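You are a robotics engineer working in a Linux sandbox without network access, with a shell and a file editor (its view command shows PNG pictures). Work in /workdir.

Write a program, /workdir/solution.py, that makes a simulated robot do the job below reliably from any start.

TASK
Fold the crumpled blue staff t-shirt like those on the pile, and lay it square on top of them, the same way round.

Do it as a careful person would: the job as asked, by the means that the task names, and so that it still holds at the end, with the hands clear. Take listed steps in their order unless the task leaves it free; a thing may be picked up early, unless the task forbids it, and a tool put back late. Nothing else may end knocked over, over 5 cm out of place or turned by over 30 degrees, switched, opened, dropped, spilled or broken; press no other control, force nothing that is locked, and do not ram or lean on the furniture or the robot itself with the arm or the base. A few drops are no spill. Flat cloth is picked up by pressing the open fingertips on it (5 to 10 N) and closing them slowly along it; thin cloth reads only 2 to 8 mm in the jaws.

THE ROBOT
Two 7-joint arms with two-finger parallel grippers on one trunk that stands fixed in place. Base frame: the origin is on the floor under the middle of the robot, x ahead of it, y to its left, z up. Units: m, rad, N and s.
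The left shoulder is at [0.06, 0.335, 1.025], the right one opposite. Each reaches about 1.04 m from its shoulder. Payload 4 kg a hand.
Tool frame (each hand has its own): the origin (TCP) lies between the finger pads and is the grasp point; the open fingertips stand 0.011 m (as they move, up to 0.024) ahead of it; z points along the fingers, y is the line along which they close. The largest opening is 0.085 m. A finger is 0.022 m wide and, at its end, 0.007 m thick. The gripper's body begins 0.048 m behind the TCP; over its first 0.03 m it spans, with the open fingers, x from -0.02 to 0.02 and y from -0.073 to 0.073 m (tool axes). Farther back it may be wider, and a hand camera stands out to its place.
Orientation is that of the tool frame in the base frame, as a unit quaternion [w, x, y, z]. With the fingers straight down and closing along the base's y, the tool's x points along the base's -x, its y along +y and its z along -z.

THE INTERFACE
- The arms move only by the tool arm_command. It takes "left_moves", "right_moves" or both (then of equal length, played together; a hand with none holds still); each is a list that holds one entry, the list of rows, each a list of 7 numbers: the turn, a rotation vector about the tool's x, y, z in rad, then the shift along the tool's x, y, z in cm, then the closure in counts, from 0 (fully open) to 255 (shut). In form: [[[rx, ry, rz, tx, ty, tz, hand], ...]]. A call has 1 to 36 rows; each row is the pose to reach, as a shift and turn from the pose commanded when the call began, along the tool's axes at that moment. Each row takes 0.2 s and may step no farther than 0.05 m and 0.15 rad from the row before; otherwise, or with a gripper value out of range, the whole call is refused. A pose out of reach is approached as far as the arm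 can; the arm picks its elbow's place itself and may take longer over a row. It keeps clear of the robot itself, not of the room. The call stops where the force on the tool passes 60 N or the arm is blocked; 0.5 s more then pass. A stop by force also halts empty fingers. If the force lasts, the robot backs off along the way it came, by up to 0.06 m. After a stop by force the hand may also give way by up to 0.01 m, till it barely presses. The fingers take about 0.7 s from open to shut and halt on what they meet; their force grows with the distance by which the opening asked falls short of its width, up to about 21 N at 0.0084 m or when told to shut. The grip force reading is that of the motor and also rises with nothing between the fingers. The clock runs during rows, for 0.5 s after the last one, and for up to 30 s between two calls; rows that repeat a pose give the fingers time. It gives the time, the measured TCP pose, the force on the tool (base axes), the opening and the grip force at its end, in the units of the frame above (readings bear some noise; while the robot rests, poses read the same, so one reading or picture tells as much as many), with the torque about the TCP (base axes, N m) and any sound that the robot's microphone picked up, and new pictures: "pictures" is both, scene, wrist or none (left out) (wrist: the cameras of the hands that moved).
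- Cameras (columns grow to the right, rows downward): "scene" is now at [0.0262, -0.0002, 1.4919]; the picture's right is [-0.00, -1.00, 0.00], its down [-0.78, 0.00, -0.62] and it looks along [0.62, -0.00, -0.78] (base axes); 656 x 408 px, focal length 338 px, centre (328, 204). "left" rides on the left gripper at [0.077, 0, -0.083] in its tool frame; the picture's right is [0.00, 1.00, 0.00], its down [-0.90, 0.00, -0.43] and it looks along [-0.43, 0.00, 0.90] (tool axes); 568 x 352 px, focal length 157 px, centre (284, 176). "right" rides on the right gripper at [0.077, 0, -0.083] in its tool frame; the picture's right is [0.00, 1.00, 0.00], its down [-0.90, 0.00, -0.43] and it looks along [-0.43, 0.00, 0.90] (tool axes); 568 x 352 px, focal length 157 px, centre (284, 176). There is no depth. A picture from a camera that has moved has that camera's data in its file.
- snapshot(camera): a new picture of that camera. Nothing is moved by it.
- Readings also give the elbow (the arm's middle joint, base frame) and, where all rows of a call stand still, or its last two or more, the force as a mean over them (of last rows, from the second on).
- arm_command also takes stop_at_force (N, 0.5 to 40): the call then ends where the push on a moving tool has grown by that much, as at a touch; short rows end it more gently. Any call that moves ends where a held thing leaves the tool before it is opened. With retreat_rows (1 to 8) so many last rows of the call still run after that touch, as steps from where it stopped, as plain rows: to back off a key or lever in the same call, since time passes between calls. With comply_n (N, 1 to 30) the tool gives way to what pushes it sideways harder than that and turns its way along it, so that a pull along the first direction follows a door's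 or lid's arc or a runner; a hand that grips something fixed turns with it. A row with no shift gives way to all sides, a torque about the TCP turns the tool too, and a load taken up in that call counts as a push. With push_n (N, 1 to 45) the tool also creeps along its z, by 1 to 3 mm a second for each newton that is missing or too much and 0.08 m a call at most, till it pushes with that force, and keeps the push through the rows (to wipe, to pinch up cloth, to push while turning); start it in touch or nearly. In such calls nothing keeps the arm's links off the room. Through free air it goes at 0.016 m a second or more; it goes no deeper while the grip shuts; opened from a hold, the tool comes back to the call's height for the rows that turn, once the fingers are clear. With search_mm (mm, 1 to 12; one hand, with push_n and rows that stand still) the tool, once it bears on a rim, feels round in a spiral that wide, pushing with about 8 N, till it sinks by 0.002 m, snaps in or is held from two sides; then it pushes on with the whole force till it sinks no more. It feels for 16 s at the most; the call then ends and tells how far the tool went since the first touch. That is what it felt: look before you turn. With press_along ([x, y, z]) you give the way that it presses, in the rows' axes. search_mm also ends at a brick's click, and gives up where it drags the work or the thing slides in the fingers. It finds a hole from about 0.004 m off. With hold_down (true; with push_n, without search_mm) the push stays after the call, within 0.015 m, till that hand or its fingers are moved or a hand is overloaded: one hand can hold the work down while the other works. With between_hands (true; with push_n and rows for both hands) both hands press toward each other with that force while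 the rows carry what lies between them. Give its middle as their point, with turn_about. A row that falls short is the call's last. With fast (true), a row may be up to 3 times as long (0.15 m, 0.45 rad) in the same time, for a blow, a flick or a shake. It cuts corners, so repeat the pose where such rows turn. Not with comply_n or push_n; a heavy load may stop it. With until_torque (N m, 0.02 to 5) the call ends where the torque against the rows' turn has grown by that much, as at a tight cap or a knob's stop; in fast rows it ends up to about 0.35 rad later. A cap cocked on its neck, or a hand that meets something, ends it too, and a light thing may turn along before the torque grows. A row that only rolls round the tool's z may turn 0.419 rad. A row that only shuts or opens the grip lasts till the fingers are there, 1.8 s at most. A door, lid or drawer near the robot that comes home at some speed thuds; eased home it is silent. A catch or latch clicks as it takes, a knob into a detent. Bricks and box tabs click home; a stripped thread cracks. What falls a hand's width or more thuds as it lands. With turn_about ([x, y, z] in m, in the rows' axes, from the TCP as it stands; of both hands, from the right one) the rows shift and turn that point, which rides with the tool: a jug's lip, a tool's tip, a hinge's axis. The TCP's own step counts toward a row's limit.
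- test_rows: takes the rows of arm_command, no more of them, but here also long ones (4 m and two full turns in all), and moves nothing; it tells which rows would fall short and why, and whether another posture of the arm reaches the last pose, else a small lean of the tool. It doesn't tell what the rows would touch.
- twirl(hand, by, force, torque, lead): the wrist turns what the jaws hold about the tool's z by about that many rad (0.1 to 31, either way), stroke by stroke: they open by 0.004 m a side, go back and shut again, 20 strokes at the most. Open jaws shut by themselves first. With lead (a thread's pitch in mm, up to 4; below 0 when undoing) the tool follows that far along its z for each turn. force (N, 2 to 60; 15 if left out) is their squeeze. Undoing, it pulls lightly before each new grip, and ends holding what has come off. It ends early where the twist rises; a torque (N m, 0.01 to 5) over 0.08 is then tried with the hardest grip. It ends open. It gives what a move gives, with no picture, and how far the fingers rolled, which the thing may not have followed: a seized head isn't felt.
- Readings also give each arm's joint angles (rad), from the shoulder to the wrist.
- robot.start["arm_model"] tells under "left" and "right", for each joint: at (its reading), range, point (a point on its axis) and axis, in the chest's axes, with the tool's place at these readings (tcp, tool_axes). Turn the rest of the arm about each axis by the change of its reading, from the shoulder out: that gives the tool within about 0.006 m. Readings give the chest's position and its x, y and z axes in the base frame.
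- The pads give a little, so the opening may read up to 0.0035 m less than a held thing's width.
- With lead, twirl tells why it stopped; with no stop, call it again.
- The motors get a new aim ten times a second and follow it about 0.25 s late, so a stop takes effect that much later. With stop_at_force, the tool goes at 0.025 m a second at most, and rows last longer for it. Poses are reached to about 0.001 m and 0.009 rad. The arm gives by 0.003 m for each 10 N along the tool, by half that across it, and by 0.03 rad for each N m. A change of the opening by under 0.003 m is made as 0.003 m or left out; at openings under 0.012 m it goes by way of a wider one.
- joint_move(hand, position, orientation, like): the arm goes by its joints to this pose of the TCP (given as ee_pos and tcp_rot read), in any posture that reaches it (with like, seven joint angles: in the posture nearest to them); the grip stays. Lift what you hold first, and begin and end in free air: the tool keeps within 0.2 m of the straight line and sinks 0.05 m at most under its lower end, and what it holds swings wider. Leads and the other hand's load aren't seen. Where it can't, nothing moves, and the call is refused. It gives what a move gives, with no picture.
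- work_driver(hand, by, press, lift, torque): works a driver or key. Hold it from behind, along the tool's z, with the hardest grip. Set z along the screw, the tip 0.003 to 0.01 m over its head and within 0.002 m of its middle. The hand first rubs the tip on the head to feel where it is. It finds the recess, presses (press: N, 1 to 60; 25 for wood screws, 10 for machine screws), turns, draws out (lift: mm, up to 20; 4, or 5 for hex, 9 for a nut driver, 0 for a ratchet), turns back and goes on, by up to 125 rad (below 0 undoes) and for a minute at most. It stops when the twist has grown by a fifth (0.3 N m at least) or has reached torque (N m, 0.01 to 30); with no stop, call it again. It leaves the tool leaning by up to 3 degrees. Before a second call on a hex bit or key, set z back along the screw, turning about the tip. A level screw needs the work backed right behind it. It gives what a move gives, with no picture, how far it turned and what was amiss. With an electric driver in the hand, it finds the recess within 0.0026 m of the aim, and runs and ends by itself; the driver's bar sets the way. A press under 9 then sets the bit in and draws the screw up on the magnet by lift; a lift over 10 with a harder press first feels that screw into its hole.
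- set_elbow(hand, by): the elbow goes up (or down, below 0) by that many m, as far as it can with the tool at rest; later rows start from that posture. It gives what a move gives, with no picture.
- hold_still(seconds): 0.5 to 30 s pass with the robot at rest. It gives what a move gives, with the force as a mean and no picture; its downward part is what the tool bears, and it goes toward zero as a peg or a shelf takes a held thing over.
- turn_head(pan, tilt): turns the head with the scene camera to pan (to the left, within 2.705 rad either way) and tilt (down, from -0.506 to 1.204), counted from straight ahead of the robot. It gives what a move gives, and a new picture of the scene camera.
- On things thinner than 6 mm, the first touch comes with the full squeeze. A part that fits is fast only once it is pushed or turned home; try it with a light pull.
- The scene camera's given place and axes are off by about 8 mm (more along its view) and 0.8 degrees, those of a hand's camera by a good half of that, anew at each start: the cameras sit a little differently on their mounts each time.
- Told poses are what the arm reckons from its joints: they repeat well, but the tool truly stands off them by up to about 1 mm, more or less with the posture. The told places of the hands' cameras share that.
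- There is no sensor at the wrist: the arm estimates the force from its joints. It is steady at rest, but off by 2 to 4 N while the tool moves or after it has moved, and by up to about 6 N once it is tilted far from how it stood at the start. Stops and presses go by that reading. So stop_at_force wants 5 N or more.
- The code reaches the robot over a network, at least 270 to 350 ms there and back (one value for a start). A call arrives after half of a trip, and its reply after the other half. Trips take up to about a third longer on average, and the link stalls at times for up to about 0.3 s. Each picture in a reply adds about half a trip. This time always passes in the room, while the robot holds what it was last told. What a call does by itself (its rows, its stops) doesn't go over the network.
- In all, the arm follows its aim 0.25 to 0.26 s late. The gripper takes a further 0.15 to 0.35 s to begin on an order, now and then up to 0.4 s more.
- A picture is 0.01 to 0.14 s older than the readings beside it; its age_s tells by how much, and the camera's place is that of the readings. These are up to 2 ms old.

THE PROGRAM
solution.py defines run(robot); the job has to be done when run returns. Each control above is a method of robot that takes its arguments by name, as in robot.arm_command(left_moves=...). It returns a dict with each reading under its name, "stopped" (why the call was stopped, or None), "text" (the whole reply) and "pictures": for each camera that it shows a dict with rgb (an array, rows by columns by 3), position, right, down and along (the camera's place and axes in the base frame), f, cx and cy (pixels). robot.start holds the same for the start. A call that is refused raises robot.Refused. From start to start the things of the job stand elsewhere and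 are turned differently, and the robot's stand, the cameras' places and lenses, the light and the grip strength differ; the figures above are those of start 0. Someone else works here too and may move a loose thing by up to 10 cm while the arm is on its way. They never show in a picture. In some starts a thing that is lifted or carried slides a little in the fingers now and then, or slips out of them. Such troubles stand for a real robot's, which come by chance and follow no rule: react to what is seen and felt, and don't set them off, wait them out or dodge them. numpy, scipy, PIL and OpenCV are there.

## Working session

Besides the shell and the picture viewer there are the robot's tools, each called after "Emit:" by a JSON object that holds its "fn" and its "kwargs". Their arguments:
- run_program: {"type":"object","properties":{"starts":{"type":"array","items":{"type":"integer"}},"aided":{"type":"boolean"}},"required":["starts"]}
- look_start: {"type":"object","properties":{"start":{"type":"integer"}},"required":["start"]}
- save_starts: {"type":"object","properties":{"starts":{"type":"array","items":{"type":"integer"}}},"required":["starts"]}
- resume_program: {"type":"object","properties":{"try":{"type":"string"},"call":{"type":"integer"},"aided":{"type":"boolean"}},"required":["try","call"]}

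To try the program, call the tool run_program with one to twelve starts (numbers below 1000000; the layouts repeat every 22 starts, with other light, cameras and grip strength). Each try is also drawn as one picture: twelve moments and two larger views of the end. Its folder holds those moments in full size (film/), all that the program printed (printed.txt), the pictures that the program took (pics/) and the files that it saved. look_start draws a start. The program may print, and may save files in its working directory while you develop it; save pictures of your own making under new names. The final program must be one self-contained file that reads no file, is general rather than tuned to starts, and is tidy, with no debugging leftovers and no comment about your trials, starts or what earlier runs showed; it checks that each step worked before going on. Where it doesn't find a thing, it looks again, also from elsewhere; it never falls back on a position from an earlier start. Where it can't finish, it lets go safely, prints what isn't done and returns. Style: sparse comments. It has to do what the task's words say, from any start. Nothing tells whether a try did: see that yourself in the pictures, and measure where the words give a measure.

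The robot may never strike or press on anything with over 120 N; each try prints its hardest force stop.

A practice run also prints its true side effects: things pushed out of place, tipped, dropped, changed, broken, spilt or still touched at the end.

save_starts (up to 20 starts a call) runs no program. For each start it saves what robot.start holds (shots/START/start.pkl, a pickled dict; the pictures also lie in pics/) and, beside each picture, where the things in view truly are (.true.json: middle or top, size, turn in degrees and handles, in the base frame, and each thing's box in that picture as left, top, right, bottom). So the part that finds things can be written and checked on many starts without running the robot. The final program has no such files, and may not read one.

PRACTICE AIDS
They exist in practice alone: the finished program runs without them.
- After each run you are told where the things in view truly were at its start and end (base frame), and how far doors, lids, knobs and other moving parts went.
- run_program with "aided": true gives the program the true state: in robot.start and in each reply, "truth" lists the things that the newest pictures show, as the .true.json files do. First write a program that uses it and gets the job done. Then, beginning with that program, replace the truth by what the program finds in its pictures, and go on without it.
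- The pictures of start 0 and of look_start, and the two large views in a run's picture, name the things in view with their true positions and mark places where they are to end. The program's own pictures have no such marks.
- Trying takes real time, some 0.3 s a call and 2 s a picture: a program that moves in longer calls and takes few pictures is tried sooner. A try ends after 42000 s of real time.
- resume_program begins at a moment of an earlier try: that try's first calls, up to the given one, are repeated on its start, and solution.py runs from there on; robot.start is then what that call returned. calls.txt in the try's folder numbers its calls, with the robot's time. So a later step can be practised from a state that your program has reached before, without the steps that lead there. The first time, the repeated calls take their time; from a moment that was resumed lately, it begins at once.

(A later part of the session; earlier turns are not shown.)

```bash
cd /workdir; ls; wc -l src/*.py; cat src/build.sh; cat src/p0_head.py; cat src/p4_job.py
```

```text
__pycache__
dev
pics
runs
shots
solution.py
src
start0
   83 src/dev_tail.py
   29 src/extra.py
   11 src/hdr.py
   40 src/p0_head.py
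  182 src/p1_view.py
  119 src/p2_shapes.py
  147 src/p3_rig.py
  616 src/p4_job.py
   35 src/replay.py
   21 src/t_cal.py
   29 src/t_crease.py
   15 src/t_drop.py
   16 src/t_heap.py
   13 src/t_insp.py
   15 src/t_meas.py
   37 src/t_mock.py
   31 src/t_over.py
   15 src/t_pile.py
   36 src/t_rel.py
   13 src/t_seg.py
   25 src/t_shapes.py
    5 src/t_states.py
   21 src/t_stereo.py
   19 src/t_wrist.py
 1573 total
#!/bin/bash
# build.sh [dev [extra.py]]
cd /workdir/src
cat p0_head.py p1_view.py p2_shapes.py p3_rig.py p4_job.py > /workdir/solution.py
[ "$1" = dev ] && cat dev_tail.py $2 >> /workdir/solution.py
python3 -m py_compile /workdir/solution.py
"""Spreads the crumpled t-shirt, folds it like those on the pile and lays it on top of them.

Every fold is a tuck: two hands pinch the fold line, lift till the flap hangs and lay the shirt back over it, so
the print stays up. The side folds are made on the pile, which is slid into both hands' reach and back for that.
"""
import itertools

import cv2
import numpy as np
from scipy import ndimage as ndi
from scipy.optimize import least_squares
from scipy.spatial import cKDTree
from scipy.spatial.transform import Rotation as Rot

PI = np.pi


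def unit(v):
    v = np.asarray(v, float)
    return v / (np.linalg.norm(v) + 1e-12)


def heading(angle):
    return np.array([np.cos(angle), np.sin(angle)])


def bearing(v):
    return np.arctan2(v[1], v[0])


def wrapped(angle):
    return (angle + PI) % (2 * PI) - PI


def rotvec(v):
    return Rot.from_rotvec(v).as_matrix()


def turn_between(a, b):
    return Rot.from_matrix(a.T @ b).as_rotvec()


# ---------------------------------------------------------------- seeing the workplace

PARK = {"left": (0.48, 0.62), "right": (0.42, -0.68)}
PANS = (-0.05, -0.4, 0.3)


class Mishap(Exception):
    """A step went wrong, so that the shirt has to be spread anew."""


class Slip(Mishap):
    """The cloth left the fingers, or a carry was stopped."""


class Moved(Exception):
    """Something no longer lies where it was seen."""


class Watcher(Rig):
    """Knows the table and the pile, and looks at the shirt."""

    def look(self, first=None):
        """Takes the hands out of sight, after the given legs, and reads a new picture."""
        for _ in range(3):
            first = first or {h: [dict(z=max(self.at[h][2], self.table + 0.14))] for h in HANDS}
            if not self.move({h: first[h] + [dict(xy=PARK[h], z=1.05, lean=(0, 0))] for h in HANDS}, "scene"):
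                return self.see(self.picture("scene"))
            first = None
        raise Mishap("the arms are held up")

    def see(self, picture):
        self.view = View("scene", picture, self.mounts["scene"])
        self.top = self.view.top(self.table + 0.005)
        self.cloth, self.white, self.bare = segment(self.top)

    def search(self, find, what):
        """What find gives for the present picture, else for pictures with the head turned."""
        found = find()
        for pan in PANS[1:] + PANS[:1] if found is None else ():
            self.see(self.robot.turn_head(pan=pan, tilt=0.9)["pictures"]["scene"])
            found = find()
            if found is not None:
                break
        if found is None:
            raise Mishap(what + " is not to be seen")
        return found

    def differs(self, picture):
        """Whether a picture, in which the arms may hide things, shows cloth where the clear one has none."""
        cloth = segment(View("scene", picture, self.mounts["scene"]).top(self.table + 0.005))[0]
        return area(grown(cloth & WORKPLACE & self.bare & ~grown(self.cloth, 0.01), -0.003)) > 0.001

    def survey(self):
        """Matches the cameras to each other and finds the table and the pile."""
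        for aside in (0, 0.08, -0.08, 0):
            before, views = self.robot.turn_head(pan=PANS[0], tilt=0.9)["pictures"]["scene"], []
            for yaw in (0, PI):
                self.move({h: [dict(xy=(x, y + aside), z=1.04, yaw=SIDE[h] * yaw, grip=0)]
                           for h, (x, y) in zip(HANDS, ((0.64, 0.16), (0.66, -0.42)))}, "wrist")
                views += [View(h, self.picture(h)) for h in HANDS]
            self.move({h: [dict(xy=PARK[h], z=1.05, yaw=SIDE[h] * PI / 2)] for h in HANDS}, "scene")
            views.append(View("scene", self.picture("scene")))
            found = adjust(views, common_height(views[-1], views[1]))
            if found:
                spots, self.mounts = found
                self.table = np.percentile(spots[:, 2], 10) - 0.003
                self.see(views[-1].picture)
                if not self.differs(before):
                    break
        else:
            raise Mishap("the cameras show no shirts at rest")
        self.feel_table()
        self.see(views[-1].picture)
        self.find_edges(View("left", views[0].picture, self.mounts["left"]))
        self.print_z = self.table + 0.035
        self.find_pile()
        on_print = (abs(self.pile.local(spots[:, :2]) + [PILE_PRINT_DROP, 0]) < [0.05, 0.1]).all(1)
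        if on_print.sum() >= 4:
            self.print_z = np.median(spots[on_print, 2])
        self.pile_top = self.table + 0.039

    def feel_table(self):
        room = np.minimum(ndi.distance_transform_edt(self.bare & WORKPLACE) * CELL, 0.06)
        spot = MAP.reshape(-1, 2)[np.argmax(room - 0.1 * np.linalg.norm(MAP - (0.68, 0.35), axis=2))]
        self.move({"left": [dict(xy=spot, z=self.table + 0.12, grip=SHUT), dict(z=self.table + 0.035, pace=0.03)]})
        if self.move({"left": [dict(z=self.table - 0.03, pace=0.005)]}, stop_at_force=6):
            self.table = self.measured("left")[0][2] - 0.007

    def find_edges(self, above):
        """The table's near and left edges. Its near face, which the head sees, is hidden from above."""
        table = largest(grown(grown(self.bare | self.cloth, 0.01), -0.01))
        cloth, _, bare = segment(above.top(self.table))
        middle = table & (abs(MAP[..., 0] - 0.78) < 0.15)
        self.left_edge = np.median(np.where(middle, MAP[..., 1], -1).max(1)[middle.any(1)])
        middle = largest(table & grown(grown(bare | cloth, 0.01), -0.01)) & (abs(MAP[..., 1] - 0.15) < 0.25)
        self.near_edge = np.median(np.where(middle, MAP[..., 0], 2).min(0)[middle.any(0)])

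    @staticmethod
    def marks(view, z):
        top = view.top(z)
        cloth, white, _ = segment(top)
        return prints(top, white & WORKPLACE), cloth

    def find_pile(self):
        def find():
            marks, cloth = self.marks(self.view, self.print_z)
            piles = [m.shifted([PILE_PRINT_DROP, 0]) for m in marks]
            beside = [sample(cloth, p.at(rim(box(FOLDED + 0.1))[0])).mean() for p in piles]
            return piles[np.argmin(beside)] if piles and min(beside) < 0.35 else None
        self.pile = self.search(find, "the pile")

    def check_pile(self):
        """Finds the pile anew if it no longer fills its place; the shirt may hide its print."""
        if sample(self.cloth, self.pile.at(rim(box(FOLDED - 0.04))[0])).mean() < 0.95:
            self.find_pile()

    def pile_cover(self):
        """What the pile hides in the top view."""
        foot, eye = self.pile.at(box(FOLDED + 0.02)), self.view.position
        top = eye[:2] + (foot - eye[:2]) * (eye[2] - self.table) / (eye[2] - self.pile_top)
        return filled(cv2.convexHull(np.vstack([foot, top]).astype(np.float32))[:, 0])

    def shirt(self):
        def find():
            mask = largest(self.cloth & WORKPLACE & ~self.pile_cover())
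            return mask if area(mask) > 0.01 else None
        return self.search(find, "the shirt")

    def mark(self, z, near):
        """The shirt's print and the cloth's mask, seen from straight above, where the folds' height does not skew them."""
        h, spot = HANDS[int(near[1] < 0)], np.array(near)
        for aside in ((0.07, 0), (-0.07, 0.08), (0, -0.16), (0, 0)):
            self.move({h: [dict(xy=spot - (0.056, 0), z=z + 0.28, yaw=SIDE[h] * PI, lean=(0.2, 0), grip=0), {}]}, "wrist")
            self.above = View(h, self.picture(h), self.mounts[h])
            marks, cloth = self.marks(self.above, z)
            mark = min(marks, key=lambda m: np.linalg.norm(m.origin - near), default=None)
            if mark is None or np.linalg.norm(mark.origin - near) > 0.16:
                spot = spot + aside
            elif np.linalg.norm(mark.origin - spot) > 0.05:
                spot = mark.origin
            else:
                return mark.shifted([0, 0.004]), cloth
        raise Mishap("the shirt's print is not to be seen")

    def check_smooth(self, mark, base, across, limit):
        """Takes more pictures round the one from above, and limits how high a band along the shirt stands."""
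        h, views = self.above.name, [self.above]
        middle = self.at[h][:2] + 0.03 * mark.axes[0]
        for aside in ((0.02, 0.075), (0.085, -0.02), (-0.035, -0.06)):
            self.move({h: [dict(xy=middle + aside), {}]}, "wrist")
            views.append(View(h, self.picture(h), self.mounts[h]))
        spots = mark.at(np.moveaxis(np.mgrid[-0.09:0.17:0.002, across[0]:across[1]:0.002], 0, -1))
        height = np.percentile(relief(views, spots, base + np.arange(0, 0.07, 0.002)), 98) - base
        if height > limit:
            raise Mishap(f"the shirt has wrinkles, {height:.3f} m high")
        return height

    def on_table(self, spot):
        clear = (abs(self.pile.local(spot)) > FOLDED / 2 + 0.048).any()
        return clear and spot[0] > self.near_edge + 0.022 and spot[1] < self.left_edge - 0.022


# ---------------------------------------------------------------- handling cloth

# Pinches: closure to begin with, push (N) and rows to close in. Only slow fingers take a second layer along.
LIGHT, FIRM, DEEP = (130, 6, 2), (105, 8, 2), (80, 10, 8)
HELD, ONE_LAYER, TWO_LAYERS = 0.001, 0.0022, 0.0059
DUCK = 0.65


class Handler(Watcher):
    """Pinches, lifts and lays cloth. A line is a pose whose x runs from the right hand to the left one."""

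    def grab(self, spots, yaws, z, pinch, doubled=None):
        """Pinches the cloth at height z; the hand named as doubled has to get two layers."""
        opening, push, rows = pinch
        ducks = [h for h in spots if any(p[0] - spots[h][0] > 0.15 and np.linalg.norm(p - spots[h]) < 0.3 for p in spots.values())]
        leans = {h: level_lean(h, np.r_[spots[h], z + 0.01], yaws[h], DUCK * (h in ducks)) for h in spots}
        if any(lean is None for lean in leans.values()):
            raise Mishap("the cloth is out of reach")
        self.move({h: [dict(xy=spots[h], z=z + 0.1, yaw=yaws[h], lean=leans[h], grip=opening)] for h in spots}, "scene")
        if self.differs(self.picture("scene")):
            raise Moved
        if any(np.linalg.norm(self.measured(h)[0][:2] - spots[h]) > 0.02 for h in spots):
            raise Mishap("the cloth is out of reach")
        hands = list(spots)
        for again in range(4 if doubled else 3):
            self.move({h: [dict(z=z + 0.009 + 0.008 * np.linalg.norm(leans[h]), pace=0.03)] for h in hands})
            self.press(hands, SHUT, push + again, rows)
            hands = [h for h in hands if self.gap(h) < (TWO_LAYERS if h == doubled else ONE_LAYER)]
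            if not hands:
                return
            if doubled in hands:
                self.press([doubled], opening, 6)
            inward = {h: 0.007 * (h == doubled) * unit(sum(spots.values()) - 2 * spots[h]) for h in hands}
            self.move({h: [dict(by=(0, 0, 0.004), grip=opening), dict(z=z + 0.04, grip=opening - 20 * (again + 1) * (h != doubled)),
                           dict(by=(*inward[h], 0))] for h in hands})
        raise Mishap("the cloth could not be pinched")

    def press(self, hands, closure, push, rows=2):
        """Slides the fingertips along the cloth: closing gathers a pleat, and opening spreads it again."""
        for n in (rows, max(rows // 2, 2), 2):
            down = unit(sum(-self.aim[h][1][2] for h in hands))
            if not self.move({h: [dict(grip=closure, rows=n)] for h in hands}, push_n=push, press_along=down.tolist()):
                return
            for h in hands:
                self.at[h][4] = self.closure(h)

    def holds(self, h):
        return self.at[h][4] == SHUT and self.gap(h) > HELD

    def carry(self, ways):
        why = self.move(ways)
        if why or not all(map(self.holds, ways)):
            raise Slip(why or "the shirt slipped from the fingers")

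    def line(self):
        """The line between the hands, and half their spacing."""
        left, right = (self.at[h][:2] for h in HANDS)
        return Pose((left + right) / 2, bearing(left - right)), np.linalg.norm(left - right) / 2

    def lift(self, goal, y, z, leans=()):
        """Raises the cloth and turns it, till the hands are at the goal line's y."""
        (now, half), z0 = self.line(), self.at["left"][2] + 0.025
        turn, end = wrapped(goal.angle - now.angle), goal.at([0, y])
        ways = {h: [dict(by=(0, 0, 0.025))] for h in HANDS}
        for h in HANDS:
            lean = self.at[h][5:]
            for f in (1 / 3, 2 / 3, 1):
                line = Pose(now.origin + f * (end - now.origin), now.angle + f * turn)
                ways[h].append(dict(xy=line.at([SIDE[h] * (half + 0.005 * f), 0]), z=z0 + f * (z - z0), yaw=self.at[h][3] + f * turn,
                                    lean=lean + f * (np.array(dict(leans).get(h, 0)) - lean)))
        self.carry(ways)

    def stretch(self, most):
        along = np.r_[self.line()[0].axes[0], 0]
        self.move({h: [dict(by=SIDE[h] * most * along, pace=0.005)] for h in HANDS}, stop_at_force=5)
        if not all(map(self.holds, HANDS)):
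            raise Slip("the shirt slipped from the fingers")

    def lay(self, goal, path, leans=()):
        """Draws the hanging cloth through points (y, z) of the goal line, lets go and looks."""
        half = self.line()[1] - 0.002
        ways = {h: [dict(xy=goal.at([SIDE[h] * half, y]), z=z) for y, z in path] for h in HANDS}
        self.carry({h: way[:-2] + [dict(way[-2], lean=dict(leans).get(h, (0, 0)))] for h, way in ways.items()})
        self.carry({h: [dict(way[-1], pace=0.03)] for h, way in ways.items()})
        onward = np.sign(path[-1][0] - path[-2][0])
        self.look({h: [dict(grip=130), dict(by=np.r_[[0.01 * SIDE[h], 0.025 * onward] @ goal.axes, 0.012]),
                       dict(by=(-0.025, 0, 0.045) if h in dict(leans) else (0, 0, 0.08))] for h in HANDS})

    def free_span(self):
        """The stretch of table left of the pile."""
        return self.pile.at(box(FOLDED))[:, 1].max(), self.left_edge

    def drag_out(self, h):
        """Lays what one hand holds out in a row across the table."""
        right, left = self.free_span()
        start, end = (right + 0.18, left - 0.1) if h == "left" else (min(left - 0.14, 0.3), right + 0.16)
< truncated lines 341-430 >
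...ide else max(0.385 - half, 0.02))
        ends = {h: goal.at([SIDE[h] * self.line()[1], 0]) for h in HANDS}
        beyond = max(0, *(p[0] - farthest(h, p[1], z + 0.04) for h, p in ends.items()))
        goal, run = goal.shifted([0, beyond]), run - beyond
        self.tried, self.swept = [tuple(ends.values())], False
        self.lay(goal, [(run + 0.07, z + 0.38), (0.25, z + 0.17), (0.03, z + 0.06), (0, z + (0.025 if side else 0.04))])

    def sweep_flap(self, pose, mask):
        """Brushes the far edge open if it lies turned over, as it would be caught in the cross fold."""
        far = -np.sign(pose.angle)
        width = 0.001 * sample(mask, pose.at([(CROSS_FOLD - LENGTH, far * d) for d in np.arange(0, 0.26, 0.001)])).sum()
        if self.swept or width > HALF_BODY - 0.022:
            return False
        self.swept, z = True, self.table + 0.012
        downs = dict(zip(HANDS, (-0.32, -0.57)[::int(-far)]))
        self.move({h: [dict(xy=pose.at([d, far * (2 * width - HALF_BODY - 0.03)]), z=z + 0.06, yaw=SIDE[h] * PI, grip=0, lean=(0.6, 0)),
                       dict(z=z, pace=0.02), dict(xy=pose.at([d, far * (HALF_BODY + 0.015)]), pace=0.015)] for h, d in downs.items()})
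        self.look({h: [dict(by=(0.01, 0, 0.03)), dict(by=(-0.05, 0, 0.07))] for h in HANDS})
        return True

    def lying_flat(self, pose, mask):
        """The pose as collar and print have it, if the shirt's body lies flat, print up and across the table."""
        edge, model = Edge(mask), rim(SHIRT)
        x, y = model[0].T
        collar, hem = part(model, (x > -0.1) & (abs(y) < 0.17)), part(model, (x < 0.005 - LENGTH) & (abs(y) < 0.18))
        pose = Pose(edge.snap(collar, pose).origin, pose.angle)
        body = filled(pose.at(box((LENGTH - 0.13, 0.37)) - [0.03 + LENGTH / 2, 0]))
        letters = self.white & filled(pose.at(box((0.13, 0.22)) - [PRINT_DROP, 0]))
        fits = edge.matches(collar, pose, 0.016).mean() > 0.75 and edge.matches(hem, pose, 0.028).mean() > 0.85
        if area(letters) < 0.003 or not fits or mask[body].mean() < 0.985 or abs(np.cos(pose.angle)) > 0.35:
            return None
        return pose.shifted([0.6 * (pose.local(MAP[letters])[:, 0].mean() + PRINT_DROP), 0])

    def side_spots(self, pose, mask):
        """A shoulder and the hem's corner on the same side of a shirt that lies roughly open, with their yaws."""
        edge, model, choices, inner = Edge(mask), rim(SHIRT), [], grown(mask, -0.016)
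        if edge.matches(model, pose, 0.016).mean() < 0.35:
            return None

        def spot(local, within=HALF_SPAN):
            near = part(model, (np.linalg.norm(model[0] - local, axis=1) < 0.17) & (abs(model[0][:, 1]) <= within))
            there = edge.snap(near, pose)
            p = nearest_in(inner, there.at(local))
            good = edge.matches(near, there).mean() > 0.55 and abs(wrapped(there.angle - pose.angle)) < 0.5
            return p if good and np.linalg.norm(p - there.at(local)) < 0.04 and self.on_table(p) else None

        for s in (1, -1):
            uppers = [(spot((-0.12, 0.25 * s)), 0.25), (spot((-0.092, 0.208 * s)), 0.1), (spot((-0.08, 0.175 * s), 0.2), 0)]
            lowers = [(spot((0.017 - LENGTH, 0.21 * s)), 0.5), (spot((0.12 - LENGTH, 0.205 * s)), 0)]
            for (a, p), (b, q) in itertools.product(uppers, lowers):
                if a is not None and b is not None and np.linalg.norm(a - b) > 0.4:
                    choices.append((a, b, p + q - (a + b)[0]))
        return self.best_hold(choices)

    def free_corners(self, mask):
        """The corners on the table where no pinch has failed, the best first."""
        failed = [t[0] for t in self.tried if len(t) == 1]
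        return sorted((c for c in corners(self.top, mask) if self.on_table(c[0])
                       and all(np.linalg.norm(c[0] - p) > 0.03 for p in failed)), key=lambda c: -c[1])

    def corner_spots(self, mask):
        """Two corners with most of the cloth to one side of them, else one, with their yaws."""
        found, cloth, choices = self.free_corners(mask), MAP[mask][::7], []
        for (a, p), (b, q) in itertools.combinations(found, 2):
            apart = np.linalg.norm(a - b)
            share = (Pose(a, bearing(b - a)).local(cloth)[:, 1] > 0).mean()
            repeat = any(len(t) == 2 and cKDTree(t).query([a, b])[0].max() < 0.1 for t in self.tried)
            if apart > 0.22:
                choices.append((a, b, p + q - 3 * min(share, 1 - share) - 2 * (a + b)[0] - 6 * max(0.32 - apart, 0) - 3 * repeat))
        return self.best_hold(choices) or self.single_hold([p for p, _ in found] + list(filter(self.on_table, cloth[::20])))

    def single_hold(self, spots):
        """The first of the spots that a hand can take, with its yaw."""
        for p in spots:
            h = HANDS[int(p[1] < 0.05)]
            yaw = self.pinch_yaw(h, p, SIDE[h] * PI / 2)
            if yaw is not None:
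                return {h: p}, {h: yaw}
        raise Mishap("no part of the shirt is within reach")

    def pinch_yaw(self, h, spot, best):
        """The yaw nearest to the best one with which a hand can pinch at a spot."""
        yaws = [best + SIDE[h] * off for off in sorted(np.arange(0, 3.2, 0.2), key=lambda off: np.sin(off) + 0.03 * off)]
        return next((yaw for yaw in yaws if -0.3 < SIDE[h] * yaw < 5.2 and level_lean(h, np.r_[spot, self.table + 0.01], yaw) is not None), None)

    def best_hold(self, choices):
        """The best of the pairs (spot, spot, merit) that the hands can take without crossing."""
        for a, b, _ in sorted(choices, key=lambda c: -c[2]):
            for spots in (dict(zip(HANDS, pair)) for pair in sorted([(a, b), (b, a)], key=lambda pair: -pair[0][1])):
                angle = bearing(spots["left"] - spots["right"])
                yaws = {h: self.pinch_yaw(h, spots[h], angle - PI * (h == "right")) for h in HANDS}
                if angle > 0 and None not in yaws.values():
                    return spots, yaws
        return None

    def cross_spots(self, pose):
        """Where the hands take the cross fold: the left one on the far side, short of the edge that was held."""
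        line = Pose(pose.at([CROSS_FOLD - LENGTH, 0]), pose.angle - np.sign(pose.angle) * PI / 2)
        near = np.clip(line.origin[0] - self.near_edge - 0.03, CROSS_REACH[0] - 0.015, CROSS_REACH[0])
        yaws = {h: line.angle + SIDE[h] * PI for h in HANDS}
        for far in CROSS_REACH[1] - np.array([0, 0.01, 0.02]):
            spots = {"left": line.at([far, 0]), "right": line.at([-near, 0])}
            if all(self.on_table(p) and level_lean(h, np.r_[p, self.table + 0.01], yaws[h]) is not None for h, p in spots.items()):
                return spots, yaws
        return None

    def fold_across(self, pose):
        """Tucks the hem's half under the collar's half; the near sleeve, hanging off the table, draws its side flat."""
        self.grab(*self.cross_spots(pose), self.table, FIRM)
        way, z = np.sign(pose.angle), self.table
        goal = Pose((self.near_edge - 0.012 + self.line()[1], 0.035 if way > 0 else 0.38), 0)
        self.lift(goal, way * 0.45, z + 0.385, {"left": (0, -0.3), "right": (0, 0.4)} if way > 0 else {})
        self.stretch(0.006)
        self.lay(goal, [(way * y, z + h) for y, h in ((0.45, 0.37), (0.33, 0.295), (0.05, 0.048), (0, 0.021))])
        self.expected = goal.at([0, way * 0.12])

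    def fetch_pile(self):
        for _ in range(3):
            self.find_pile()
            home, there = self.home or self.pile, abs(self.pile.origin[1] - BOTH_REACH) < 0.02
            if not there:
                self.slide_pile(Pose((self.pile.origin[0], BOTH_REACH), self.pile.angle + np.clip(-0.05 - self.pile.angle, -0.1, 0.1)))
            self.home = home
            if there:
                return
        raise Mishap("the pile would not slide")

    def side_holds(self):
        """How far above the print the hands take a side: by the cross fold, and short of the hem's end."""
        hem = LENGTH - PRINT_DROP - 2 * self.fold_drop
        return FROM_FOLD - self.fold_drop, min(hem - FROM_HEM, PRINT_DROP - FROM_COLLAR)

    def take_side(self, mark, across, z, far_hand):
        """Pinches both layers of the cross-folded shirt on a line along it."""
        near_hand = HANDS[far_hand == "left"]
        spots = {h: mark.at([x, across]) for h, x in zip((near_hand, far_hand), self.side_holds())}
        self.grab(spots, {h: SIDE[h] * ((SIDE[h] * (mark.angle + PI)) % (2 * PI)) for h in HANDS}, z, DEEP, far_hand)

    def measure_fold(self):
        """The print of the cross-folded shirt; notes how far below it the fold lies."""
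        mark, cloth = self.mark(self.table + 0.01, self.expected)
        depth = np.arange(0.05, 0.25, 0.001)
        inside = sample(cloth, mark.at(np.stack(np.meshgrid(-depth, np.linspace(-0.1, 0.1, 9)), -1))) > 0.5
        self.fold_drop = depth[0] + 0.001 * np.median(inside.cumprod(1).sum(1))
        if abs(PRINT_DROP + self.fold_drop - FOLDED[0]) > 0.025:
            raise Mishap("the cross fold is out of place")
        return mark

    def turn_collar_away(self):
        """Lifts the shirt by its left side, which smooths the right one, and lays it as the pile lies."""
        mark = self.measure_fold()
        if mark.angle < 0:
            return
        self.check_smooth(mark, self.table, (0, 0.15), 0.027)
        self.take_side(mark, RIGHT_FOLD, self.table, "left")
        goal, z = Pose((self.near_edge + 0.065 + self.line()[1], 0.33), 0), self.table
        self.lift(goal, -0.47, z + 0.55, {"right": (0.3, 0.3)})
        self.lay(goal, [(-0.47, z + 0.52), (-0.055, z + 0.06), (0, z + 0.02)], {"right": (0.3, 0)})
        self.expected = goal.at([-0.02, -0.11])

    def over_pile(self, across):
        """The line above the pile on which the hands end, for a shirt that is to lie in its middle."""
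        return Pose(self.pile.at([np.mean(self.side_holds()) - (PRINT_DROP - self.fold_drop) / 2, across]), self.pile.angle + PI)

    def lay_on_pile(self):
        """Lifts the shirt by its right fold line and lays it on the pile, with the right side under it."""
        self.check_pile()
        mark = self.measure_fold()
        self.check_smooth(mark, self.table, (-0.15, -0.04), 0.031)
        self.take_side(mark, -RIGHT_FOLD, self.table, "right")
        goal, z = self.over_pile(GATHER - RIGHT_FOLD - OVERSHOOT), self.pile_top
        self.lift(goal, -0.48, z + 0.48, {"left": (DUCK, -0.3)})
        self.lay(goal, [(-0.47, z + 0.45), (-0.055, z + 0.06), (0, z + 0.022)], {"left": (DUCK, -0.3)})
        self.expected = self.pile.at([-PILE_PRINT_DROP, -OVERSHOOT])

    def fold_left_side(self):
        """Tucks the left side under, and draws the shirt to the pile's middle in doing so."""
        mark, z = self.mark(self.pile_top + 0.015, self.expected)[0], self.pile_top
        across = min(LEFT_FOLD, FOLDED[1] / 2 - 0.027 - self.pile.local(mark.origin)[1])
        self.take_side(mark, across, z, "right")
        goal = self.over_pile(across - GATHER)
        self.lift(goal, 0.215, z + 0.245, {"left": (DUCK, -0.4)})
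        self.lay(goal, [(0.215, z + 0.23), (0.165, z + 0.16), (0.05, z + 0.06), (0, z + 0.026)], {"left": (DUCK, 0)})

    def inspect(self):
        """Checks from above that the shirt lies square on the pile, which is followed by the shirt's print."""
        mark, cloth = self.mark(self.pile_top + 0.025, self.pile.at([-PILE_PRINT_DROP, 0]))
        if self.under is None:
            self.under = Pose(mark.local(self.pile.origin), self.pile.angle - mark.angle)
            self.check_smooth(mark, self.pile_top, (-0.11, 0.11), 0.053)
        self.pile = Pose(mark.at(self.under.origin), mark.angle + self.under.angle)
        off = self.under.origin - [(PRINT_DROP - self.fold_drop) / 2, 0]
        beyond = cloth & filled(self.pile.at(box(FOLDED + 0.12))) & ~filled(self.pile.at(box(FOLDED + 0.05)))
        if abs(off).max() > 0.024 or abs(self.under.angle) > 0.11 or area(beyond) > 0.0003:
            raise Mishap("the shirt does not lie square on the pile")

    def return_pile(self, find):
        for _ in range(4):
            find()
            if self.home is None or abs(self.pile.local(self.home.origin)[1]) < 0.02:
                return
            self.slide_pile(self.home)
            self.pile = self.home
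        raise Mishap("the pile would not slide back")

    def recover(self):
        """Puts down what is still held, clear of the pile."""
        keep = next((h for h in HANDS if self.holds(h)), None)
        self.move({h: [dict(grip=60), dict(z=max(self.at[h][2], self.pile_top + 0.1)), dict(xy=PARK[h], z=1.05, lean=(0, 0))]
                   for h in HANDS if h != keep})
        if keep:
            self.drag_out(keep)
        self.look()

    def uncover_pile(self):
        """Draws the shirt off the pile and out of the way of the hand that slides it."""
        self.tried = []
        for x, y in itertools.product((0.13, 0, -0.12), (0.09, -0.09)):
            mask = largest(self.cloth & WORKPLACE & ~grown(self.pile_cover(), 0.01))
            on_pile = area(mask) < 0.03
            if not on_pile and not (mask & grown(self.pile_cover(), 0.05)).any():
                return
            spots, yaws = self.single_hold([self.pile.at([x, y])] if on_pile else [p for p, _ in self.free_corners(mask)])
            self.try_grab(spots, yaws, self.pile_top if on_pile else self.table, FIRM)
            self.recover()
        raise Mishap("the shirt would not come off the pile")

    def start_over(self):
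        self.recover()
        if self.home:
            self.insist(self.uncover_pile)
            self.insist(lambda: self.return_pile(self.find_pile))

    def fold(self):
        self.insist(lambda: self.fold_across(self.spread()))
        for step in (self.fetch_pile, self.turn_collar_away, self.lay_on_pile, self.fold_left_side):
            self.insist(step)
        self.under = None
        self.insist(lambda: self.return_pile(self.inspect))
        self.look()

    def give_up(self):
        """Lets go of the shirt and puts the pile back as well as may be."""
        self.recover()
        self.insist(lambda: self.return_pile(self.check_pile))


def run(robot):
    job, trouble = Job(robot), (Mishap, robot.Refused)
    try:
        job.survey()
    except trouble as why:
        print("Not done: the shirt is untouched, as", why)
        return
    for attempt in range(ATTEMPTS):
        try:
            job.start_over() if attempt else job.look()
            job.fold()
            print("Done: the shirt lies folded on the pile.")
            return
        except trouble as why:
            print(f"Attempt {attempt + 1} failed:", why)
    print("Not done: the shirt does not lie neatly folded on the pile.")
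    try:
        job.give_up()
    except trouble as why:
        print("Nor is the pile surely back in its place:", why)
```

```bash
cd /workdir; cat src/p3_rig.py; cat src/dev_tail.py
```

```text
# ---------------------------------------------------------------- arms

HANDS = ("left", "right")
SIDE = {"left": 1, "right": -1}
SHOULDER = {h: np.array([0.06, 0.335 * s, 1.025]) for h, s in SIDE.items()}
UPPER_ARM, FOREARM, HAND_LENGTH = 0.421, 0.314, 0.31
TIP = 0.016
REACH = 1.03
SHUT = 255


def frame(yaw, lean):
    """Fingers down and rolled by yaw, then leaning by a vector (rad) that tells where they point."""
    return rotvec([lean[1], -lean[0], 0]) @ rotvec([0, 0, yaw]) @ np.diag([-1.0, 1.0, -1.0])


def strain(hand, p, leans):
    """By how much the arm's span and its wrist's bend fall short of p, for each lean."""
    a = np.linalg.norm(leans, axis=1)
    along = np.c_[leans * np.sinc(a / PI)[:, None], -np.cos(a)]
    wrist = p - SHOULDER[hand] - (HAND_LENGTH + TIP) * along
    span, flat = np.linalg.norm(wrist, axis=1), np.linalg.norm(wrist[:, :2], axis=1)
    elbow = np.arccos(np.clip((span ** 2 + FOREARM ** 2 - UPPER_ARM ** 2) / (2 * span * FOREARM), -1, 1))
    rise = np.arctan2(wrist[:, 2], flat) - elbow
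    forearm = np.c_[wrist[:, :2] * (np.cos(rise) / flat)[:, None], np.sin(rise)]
    bend = np.arccos(np.clip((forearm * along).sum(1), -1, 1))
    return np.maximum(span - 0.715, 0) + 0.1 * np.maximum(bend - 1.75, 0)


def reaching_lean(hand, p, lean):
    """The given lean, plus the least lean away from the shoulder with which the arm reaches p."""
    leans = lean + np.outer(np.arange(0, 2.4, 0.004), unit((p - SHOULDER[hand])[:2]))
    return leans[np.argmin(strain(hand, p, leans))]


def farthest(hand, y, z):
    """The largest x that a hand reaches at this y and z."""
    return SHOULDER[hand][0] + np.sqrt(REACH ** 2 - ((SHOULDER[hand][1:] - (y, z)) ** 2).sum())


def level_lean(hand, p, yaw, ahead=0):
    """A lean that reaches p with both fingertips level and the camera clear of the table, or None."""
    leans = np.outer(sorted(np.arange(-0.85, 0.45, 0.02), key=lambda a: abs(a - ahead * np.cos(yaw))), heading(yaw))
    fits = strain(hand, p, leans) == 0
    return leans[np.argmax(fits)] if fits.any() else None


class Rig:
    """Moves the points between the fingertips through states [x, y, z, yaw, closure, lean x, lean y]."""

    def __init__(self, robot):
        self.robot, self.read = robot, dict(robot.start)
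        self.aim, self.at = {}, {}
        for h in HANDS:
            p, R = self.aim[h] = self.measured(h)
            lean = np.arccos(np.clip(-R[2, 2], -1, 1)) * unit(R[:2, 2])
            yaw = -bearing((frame(0, lean).T @ R)[:2, 0])
            yaw = SIDE[h] * ((SIDE[h] * yaw + 0.6) % (2 * PI) - 0.6)
            self.at[h] = np.array([*p, yaw, self.closure(h), *lean])

    def measured(self, h):
        R = Rot.from_quat(np.roll(self.read[h + "_tcp_rot"], -1)).as_matrix()
        return self.read[h + "_ee_pos"] + TIP * R[:, 2], R

    def gap(self, h):
        return self.read[h + "_finger_gap"]

    def closure(self, h):
        return SHUT if self.gap(h) < 0.015 else max(SHUT * (1 - self.gap(h) / 0.085), 0)

    def picture(self, camera):
        return self.read["pictures"].get(camera) or self.robot.snapshot(camera=camera)["pictures"][camera]

    @staticmethod
    def turn_of(h, state):
        return frame(state[3], reaching_lean(h, state[:3], state[5:]))

    def plan(self, ways):
        """States, one a row, through the legs of both hands in step."""
        at, paths, u = dict(self.at), {h: [] for h in ways}, np.linspace(0, 1, 41)
        for k in range(max(map(len, ways.values()))):
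            legs = {h: way[k] if k < len(way) else {} for h, way in ways.items()}
            pace, cost, to = min(leg.get("pace", 0.046) for leg in legs.values()), np.full(40, 1e-6), {}
            for h, leg in legs.items():
                s = to[h] = at[h].copy()
                s[:2], s[2], s[3] = leg.get("xy", s[:2]), leg.get("z", s[2]), leg.get("yaw", s[3])
                s[4], s[5:] = leg.get("grip", s[4]), leg.get("lean", s[5:])
                s[:3] += leg.get("by", 0)
                turns = Rot.from_matrix([self.turn_of(h, state) for state in at[h] + np.outer(u, s - at[h])])
                cost = np.maximum(cost, (turns[:-1].inv() * turns[1:]).magnitude() / 0.125)
                cost = np.maximum(cost, np.linalg.norm((s - at[h])[:3]) / 40 / pace)
            total = np.r_[0, np.cumsum(cost)]
            n = max(int(np.ceil(total[-1] - 1e-3)), *(leg.get("rows", 1) for leg in legs.values()))
            for h in ways:
                paths[h] += [at[h] + f * (to[h] - at[h]) for f in np.interp(np.arange(1, n + 1) / n, total / total[-1], u)]
            at = to
        return {h: np.array(path) for h, path in paths.items()}

    def rows(self, paths):
        """The paths as rows from the commanded poses, with steps that are too long split."""
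        table = []
        for h, path in paths.items():
            p0, R0 = self.aim[h]
            rows = [np.r_[np.zeros(6), self.at[h][4]]]
            for s in path:
                R = self.turn_of(h, s)
                turn, shift = turn_between(R0, R), R0.T @ (s[:3] - p0 - TIP * (R[:, 2] - R0[:, 2]))
                turn = min((turn, turn - 2 * PI * unit(turn)), key=lambda t: np.linalg.norm(t - rows[-1][:3]))
                rows.append(np.r_[turn, 100 * shift, s[4]])
            table.append(rows)
        table, steps = np.swapaxes(table, 0, 1), []
        for a, b in zip(table, table[1:]):
            turn = (Rot.from_rotvec(a[:, :3]).inv() * Rot.from_rotvec(b[:, :3])).magnitude().max()
            n = int(max(turn / 0.145, np.linalg.norm((b - a)[:, 3:6], axis=1).max() / 4.9)) + 1
            steps += [a + (b - a) * (i + 1) / n for i in range(n)]
        return {h + "_moves": [[[*map(float, r[i, :6]), int(round(r[i, 6]))] for r in steps]] for i, h in enumerate(paths)}

    def move(self, ways, pictures="none", **options):
        """Runs each hand's legs (dicts of xy, z, by, yaw, grip, lean, rows, pace); gives why it stopped, or None."""
        paths = self.plan(ways)
        for _ in range(8):
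            left = len(next(iter(paths.values())))
            size = -(-left // -(-left // 30))
            parts = {h: path[:size] for h, path in paths.items()}
            rows = {key: [moves[0][:36]] for key, moves in self.rows(parts).items()}
            reply = self.robot.arm_command(**rows, pictures=pictures if size == left else "none", **options)
            self.read = {**self.read, "pictures": {}, **reply}
            misses = np.max([np.linalg.norm(parts[h][:, :3] - self.measured(h)[0], axis=1) for h in parts], axis=0)
            pushed = "push_n" in options
            done = size if pushed or (misses[-1] < 0.025 and not reply["stopped"]) else size - np.argmin(misses[::-1])
            for h in parts:
                self.follow(h, parts[h][done - 1], reply["stopped"], pushed)
            if reply["stopped"] or done == left:
                return reply["stopped"]
            paths = {h: path[done:] for h, path in paths.items()}
        return "the arms fall short"

    def follow(self, h, state, stopped, pushed):
        """Keeps the pose that the next rows count from in step with the arm."""
        p, R = self.measured(h)
        off = np.linalg.norm(p - state[:3])
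        state = self.at[h] = np.r_[p if stopped or pushed or off > 0.025 else state[:3], state[3:]]
        meant = self.turn_of(h, state)
        astray = stopped or np.linalg.norm(turn_between(meant, R)) > (0.025 if pushed else 0.012)
        self.aim[h] = p if off > 0.002 else state[:3].copy(), R if astray else meant


# ================= DEV
import time as _time, pickle as _pickle
np.set_printoptions(suppress=True, precision=3, linewidth=220)
_T0 = _time.time()
DEV_PICS = True
def _truth(self, piles=False):
    s = ''
    for t in self.read.get('truth', []):
        if 'staff' in t['name']:
            s += '\n      ' + ' '.join(f'{k}={v}'.replace(' ', '') for k, v in t.items() if k not in ('name', 'box', 'centre'))
        elif piles and 'folded' in t['name']:
            s += f"\n      pile {t['centre']} {t['yaw']}"
    return s
_move = Rig.move
def _logged(self, ways, pictures='none', **o):
    import sys
    name = sys._getframe(1).f_code.co_name
    if name in ('carry', 'press'): name = sys._getframe(2).f_code.co_name
    if DEV_PICS and pictures == 'none' and name in ('stretch', 'lift'): pictures = 'scene'
    why = _move(self, ways, pictures, **o)
    s = f"[{name}] t={self.read['clock']:.1f} real={_time.time() - _T0:.0f} {(why or '')[:90]}"
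    for h in ways:
        p = self.measured(h)[0]
        s += f" | {h[0]} {p} e={1000 * np.linalg.norm(p - self.at[h][:3]):.0f}/{1000 * np.linalg.norm(turn_between(self.turn_of(h, self.at[h]), self.measured(h)[1])):.0f} F={np.round(self.read[h + '_force'], 0)} g={1000 * self.gap(h):.1f}"
    txt = self.read.get('text', '')
    if 'short' in txt[:400] or 'sound' in txt or 'thud' in txt: s += '\n      TEXT ' + ' '.join(l for l in txt.split('\n') if any(w in l for w in ('short', 'sound', 'thud')))[:300]
    print(s + (_truth(self, True) if name in ('look',) else ''), flush=True)
    return why
Rig.move = _logged
def _wrap(name):
    f = getattr(Job, name)
    def g(self, *a, **k):
        r = f(self, *a, **k)
        show = lambda v: (v.origin, round(np.degrees(v.angle), 1)) if isinstance(v, Pose) else show(v[0]) if isinstance(v, tuple) and isinstance(v[0], Pose) else v
        print('  ==', name, show(r), {'find_pile': lambda: show(self.pile), 'measure_fold': lambda: self.fold_drop, 'inspect': lambda: (show(self.under), show(self.pile)),
              'survey': lambda: (self.table, self.print_z, self.near_edge, self.left_edge)}.get(name, lambda: '')(), flush=True)
        return r
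    setattr(Job, name, g)
for _n in ('survey', 'find_pile', 'mark', 'measure_fold', 'lying_flat', 'cross_spots', 'side_spots', 'corner_spots', 'differs', 'spread', 'sweep_flap', 'inspect', 'single_hold', 'check_smooth'):
    _wrap(_n)
_look = Watcher.look
def _look2(self, *a):
    _look(self, *a)
    keep = {k: v for k, v in self.__dict__.items() if k in ('mounts', 'table', 'print_z', 'pile_top', 'near_edge', 'left_edge', 'pile', 'home', 'expected', 'fold_drop', 'tried', 'swept', 'at', 'aim')}
    keep = {k: (('pose', v.origin, v.angle) if isinstance(v, Pose) else v) for k, v in keep.items()}
    _pickle.dump(keep, open(f"state_{self.read['clock']:.1f}.pkl", 'wb'))
Watcher.look = _look2
def restore(robot, blob):
    job = Job(robot)
    for k, v in _pickle.loads(blob).items():
        if k in ('at', 'aim'): continue
        setattr(job, k, Pose(*v[1:]) if isinstance(v, tuple) and len(v) == 3 and isinstance(v[0], str) else v)
    return job

_init = Rig.__init__
def _init2(self, robot):
    _init(self, robot)
    class R:
        def __getattr__(r, k): return getattr(robot, k)
        def arm_command(r, **k):
            rep = robot.arm_command(**k)
            txt = ' '.join(l for l in rep.get('text', '').split('\n') if not any(l.startswith(w) for w in ('left_', 'right_', 'clock', 'chest', 'head', 'truth')))
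            if not rep['stopped'] and any(w in txt for w in ('short', 'reach', 'clear', 'itself')): print('      SAID', txt[:420], flush=True)
            self.text = rep.get('text', '')
            return rep
    self.robot = R()
Rig.__init__ = _init2
def closeups(job):
    c = job.pile.origin
    job.move({'right': [dict(xy=PARK['right'], z=1.05, lean=(0, 0))], 'left': [dict(xy=c + [0, 0.4], z=0.95, yaw=0.5 * PI, lean=(0, -0.6), grip=0)]})
    job.move({'left': [dict(z=0.8, lean=(0, -1.3))]}, 'wrist')
_fold = Job.fold
def _fold2(self):
    _fold(self); closeups(self)
Job.fold = _fold2

_fls = Job.take_side
def _fls2(self, mark, across, z, far):
    if z > self.table + 0.02: self.check_smooth(mark, z, (-0.11, 0.14), 1)
    _fls(self, mark, across, z, far)
Job.take_side = _fls2
```

```bash
cd /workdir; sed -n 285,400p src/p4_job.py
```

```text
CROSS_REACH = (0.218, 0.195)
RIGHT_FOLD, LEFT_FOLD = 0.131, 0.144
FROM_FOLD, FROM_HEM, FROM_COLLAR = 0.032, 0.047, 0.068
GATHER = 0.026
OVERSHOOT = 0.038
BOTH_REACH = -0.19
ATTEMPTS = 6


class Job(Handler):

    def __init__(self, robot):
        super().__init__(robot)
        self.home, self.under, self.tried, self.swept = None, None, [], False

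    def insist(self, step):
        """Runs a step, and again after a new look if something was moved meanwhile."""
        for _ in range(4):
            try:
                return step()
            except Moved:
                self.look()
        raise Mishap("things keep moving")

    def try_grab(self, spots, yaws, z, pinch):
        """Whether a grab worked; spots where it did not are not tried again."""
        try:
            self.grab(spots, yaws, z, pinch)
        except Mishap:
            self.tried += [(spot,) for h, spot in spots.items() if not self.holds(h)]
            return False
        return True

    def spread(self):
        """Lifts and lays the shirt till it lies flat, print up, across the table; gives its pose."""
        self.tried = []
        for _ in range(14):
            try:
                pose = self.insist(self.spread_once)
            except Slip:
                pose = self.recover()
            if pose:
                return pose
        raise Mishap("the shirt would not lie flat")

    def spread_once(self):
        self.check_pile()
        mask = self.shirt()
        pose = fit_shirt(mask)
        flat = self.lying_flat(pose, mask)
        if flat and self.cross_spots(flat):
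            return None if self.sweep_flap(flat, mask) else flat
        side = self.side_spots(pose, mask) if area(mask) > 0.2 else None
        spots, yaws = side or self.corner_spots(mask)
        if not self.try_grab(spots, yaws, self.table, FIRM if side else LIGHT) or len(spots) == 1:
            return self.recover()
        y, z, half = np.mean(self.free_span()), self.table, self.line()[1]
        run, height, slant = FIRST_RUN, 0.68, 0
        if side:
            left, right = pose.local([spots[h] for h in HANDS])
            y += 0.03 * np.sign(right[0] - left[0])
            run, height = 0.217 + abs(left[1] + right[1]) / 2, 0.41 + abs(left[1] + right[1]) / 2
            slant = (abs(right[1]) - abs(left[1])) / abs(right[0] - left[0])
        goal = Pose((self.near_edge + run, y), PI / 2 + slant)
        self.lift(goal, run + 0.09, z + height)
        self.stretch(0.05 if side else max(0.385 - half, 0.02))
        ends = {h: goal.at([SIDE[h] * self.line()[1], 0]) for h in HANDS}
        beyond = max(0, *(p[0] - farthest(h, p[1], z + 0.04) for h, p in ends.items()))
        goal, run = goal.shifted([0, beyond]), run - beyond
        self.tried, self.swept = [tuple(ends.values())], False
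        self.lay(goal, [(run + 0.07, z + 0.38), (0.25, z + 0.17), (0.03, z + 0.06), (0, z + (0.025 if side else 0.04))])

    def sweep_flap(self, pose, mask):
        """Brushes the far edge open if it lies turned over, as it would be caught in the cross fold."""
        far = -np.sign(pose.angle)
        width = 0.001 * sample(mask, pose.at([(CROSS_FOLD - LENGTH, far * d) for d in np.arange(0, 0.26, 0.001)])).sum()
        if self.swept or width > HALF_BODY - 0.022:
            return False
        self.swept, z = True, self.table + 0.012
        downs = dict(zip(HANDS, (-0.32, -0.57)[::int(-far)]))
        self.move({h: [dict(xy=pose.at([d, far * (2 * width - HALF_BODY - 0.03)]), z=z + 0.06, yaw=SIDE[h] * PI, grip=0, lean=(0.6, 0)),
                       dict(z=z, pace=0.02), dict(xy=pose.at([d, far * (HALF_BODY + 0.015)]), pace=0.015)] for h, d in downs.items()})
        self.look({h: [dict(by=(0.01, 0, 0.03)), dict(by=(-0.05, 0, 0.07))] for h in HANDS})
        return True

    def lying_flat(self, pose, mask):
        """The pose as collar and print have it, if the shirt's body lies flat, print up and across the table."""
        edge, model = Edge(mask), rim(SHIRT)
        x, y = model[0].T
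        collar, hem = part(model, (x > -0.1) & (abs(y) < 0.17)), part(model, (x < 0.005 - LENGTH) & (abs(y) < 0.18))
        pose = Pose(edge.snap(collar, pose).origin, pose.angle)
        body = filled(pose.at(box((LENGTH - 0.13, 0.37)) - [0.03 + LENGTH / 2, 0]))
        letters = self.white & filled(pose.at(box((0.13, 0.22)) - [PRINT_DROP, 0]))
        fits = edge.matches(collar, pose, 0.016).mean() > 0.75 and edge.matches(hem, pose, 0.028).mean() > 0.85
        if area(letters) < 0.003 or not fits or mask[body].mean() < 0.985 or abs(np.cos(pose.angle)) > 0.35:
            return None
        return pose.shifted([0.6 * (pose.local(MAP[letters])[:, 0].mean() + PRINT_DROP), 0])

    def side_spots(self, pose, mask):
        """A shoulder and the hem's corner on the same side of a shirt that lies roughly open, with their yaws."""
        edge, model, choices, inner = Edge(mask), rim(SHIRT), [], grown(mask, -0.016)
        if edge.matches(model, pose, 0.016).mean() < 0.35:
            return None

        def spot(local, within=HALF_SPAN):
            near = part(model, (np.linalg.norm(model[0] - local, axis=1) < 0.17) & (abs(model[0][:, 1]) <= within))
            there = edge.snap(near, pose)
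            p = nearest_in(inner, there.at(local))
            good = edge.matches(near, there).mean() > 0.55 and abs(wrapped(there.angle - pose.angle)) < 0.5
            return p if good and np.linalg.norm(p - there.at(local)) < 0.04 and self.on_table(p) else None

        for s in (1, -1):
            uppers = [(spot((-0.12, 0.25 * s)), 0.25), (spot((-0.092, 0.208 * s)), 0.1), (spot((-0.08, 0.175 * s), 0.2), 0)]
            lowers = [(spot((0.017 - LENGTH, 0.21 * s)), 0.5), (spot((0.12 - LENGTH, 0.205 * s)), 0)]
            for (a, p), (b, q) in itertools.product(uppers, lowers):
                if a is not None and b is not None and np.linalg.norm(a - b) > 0.4:
```

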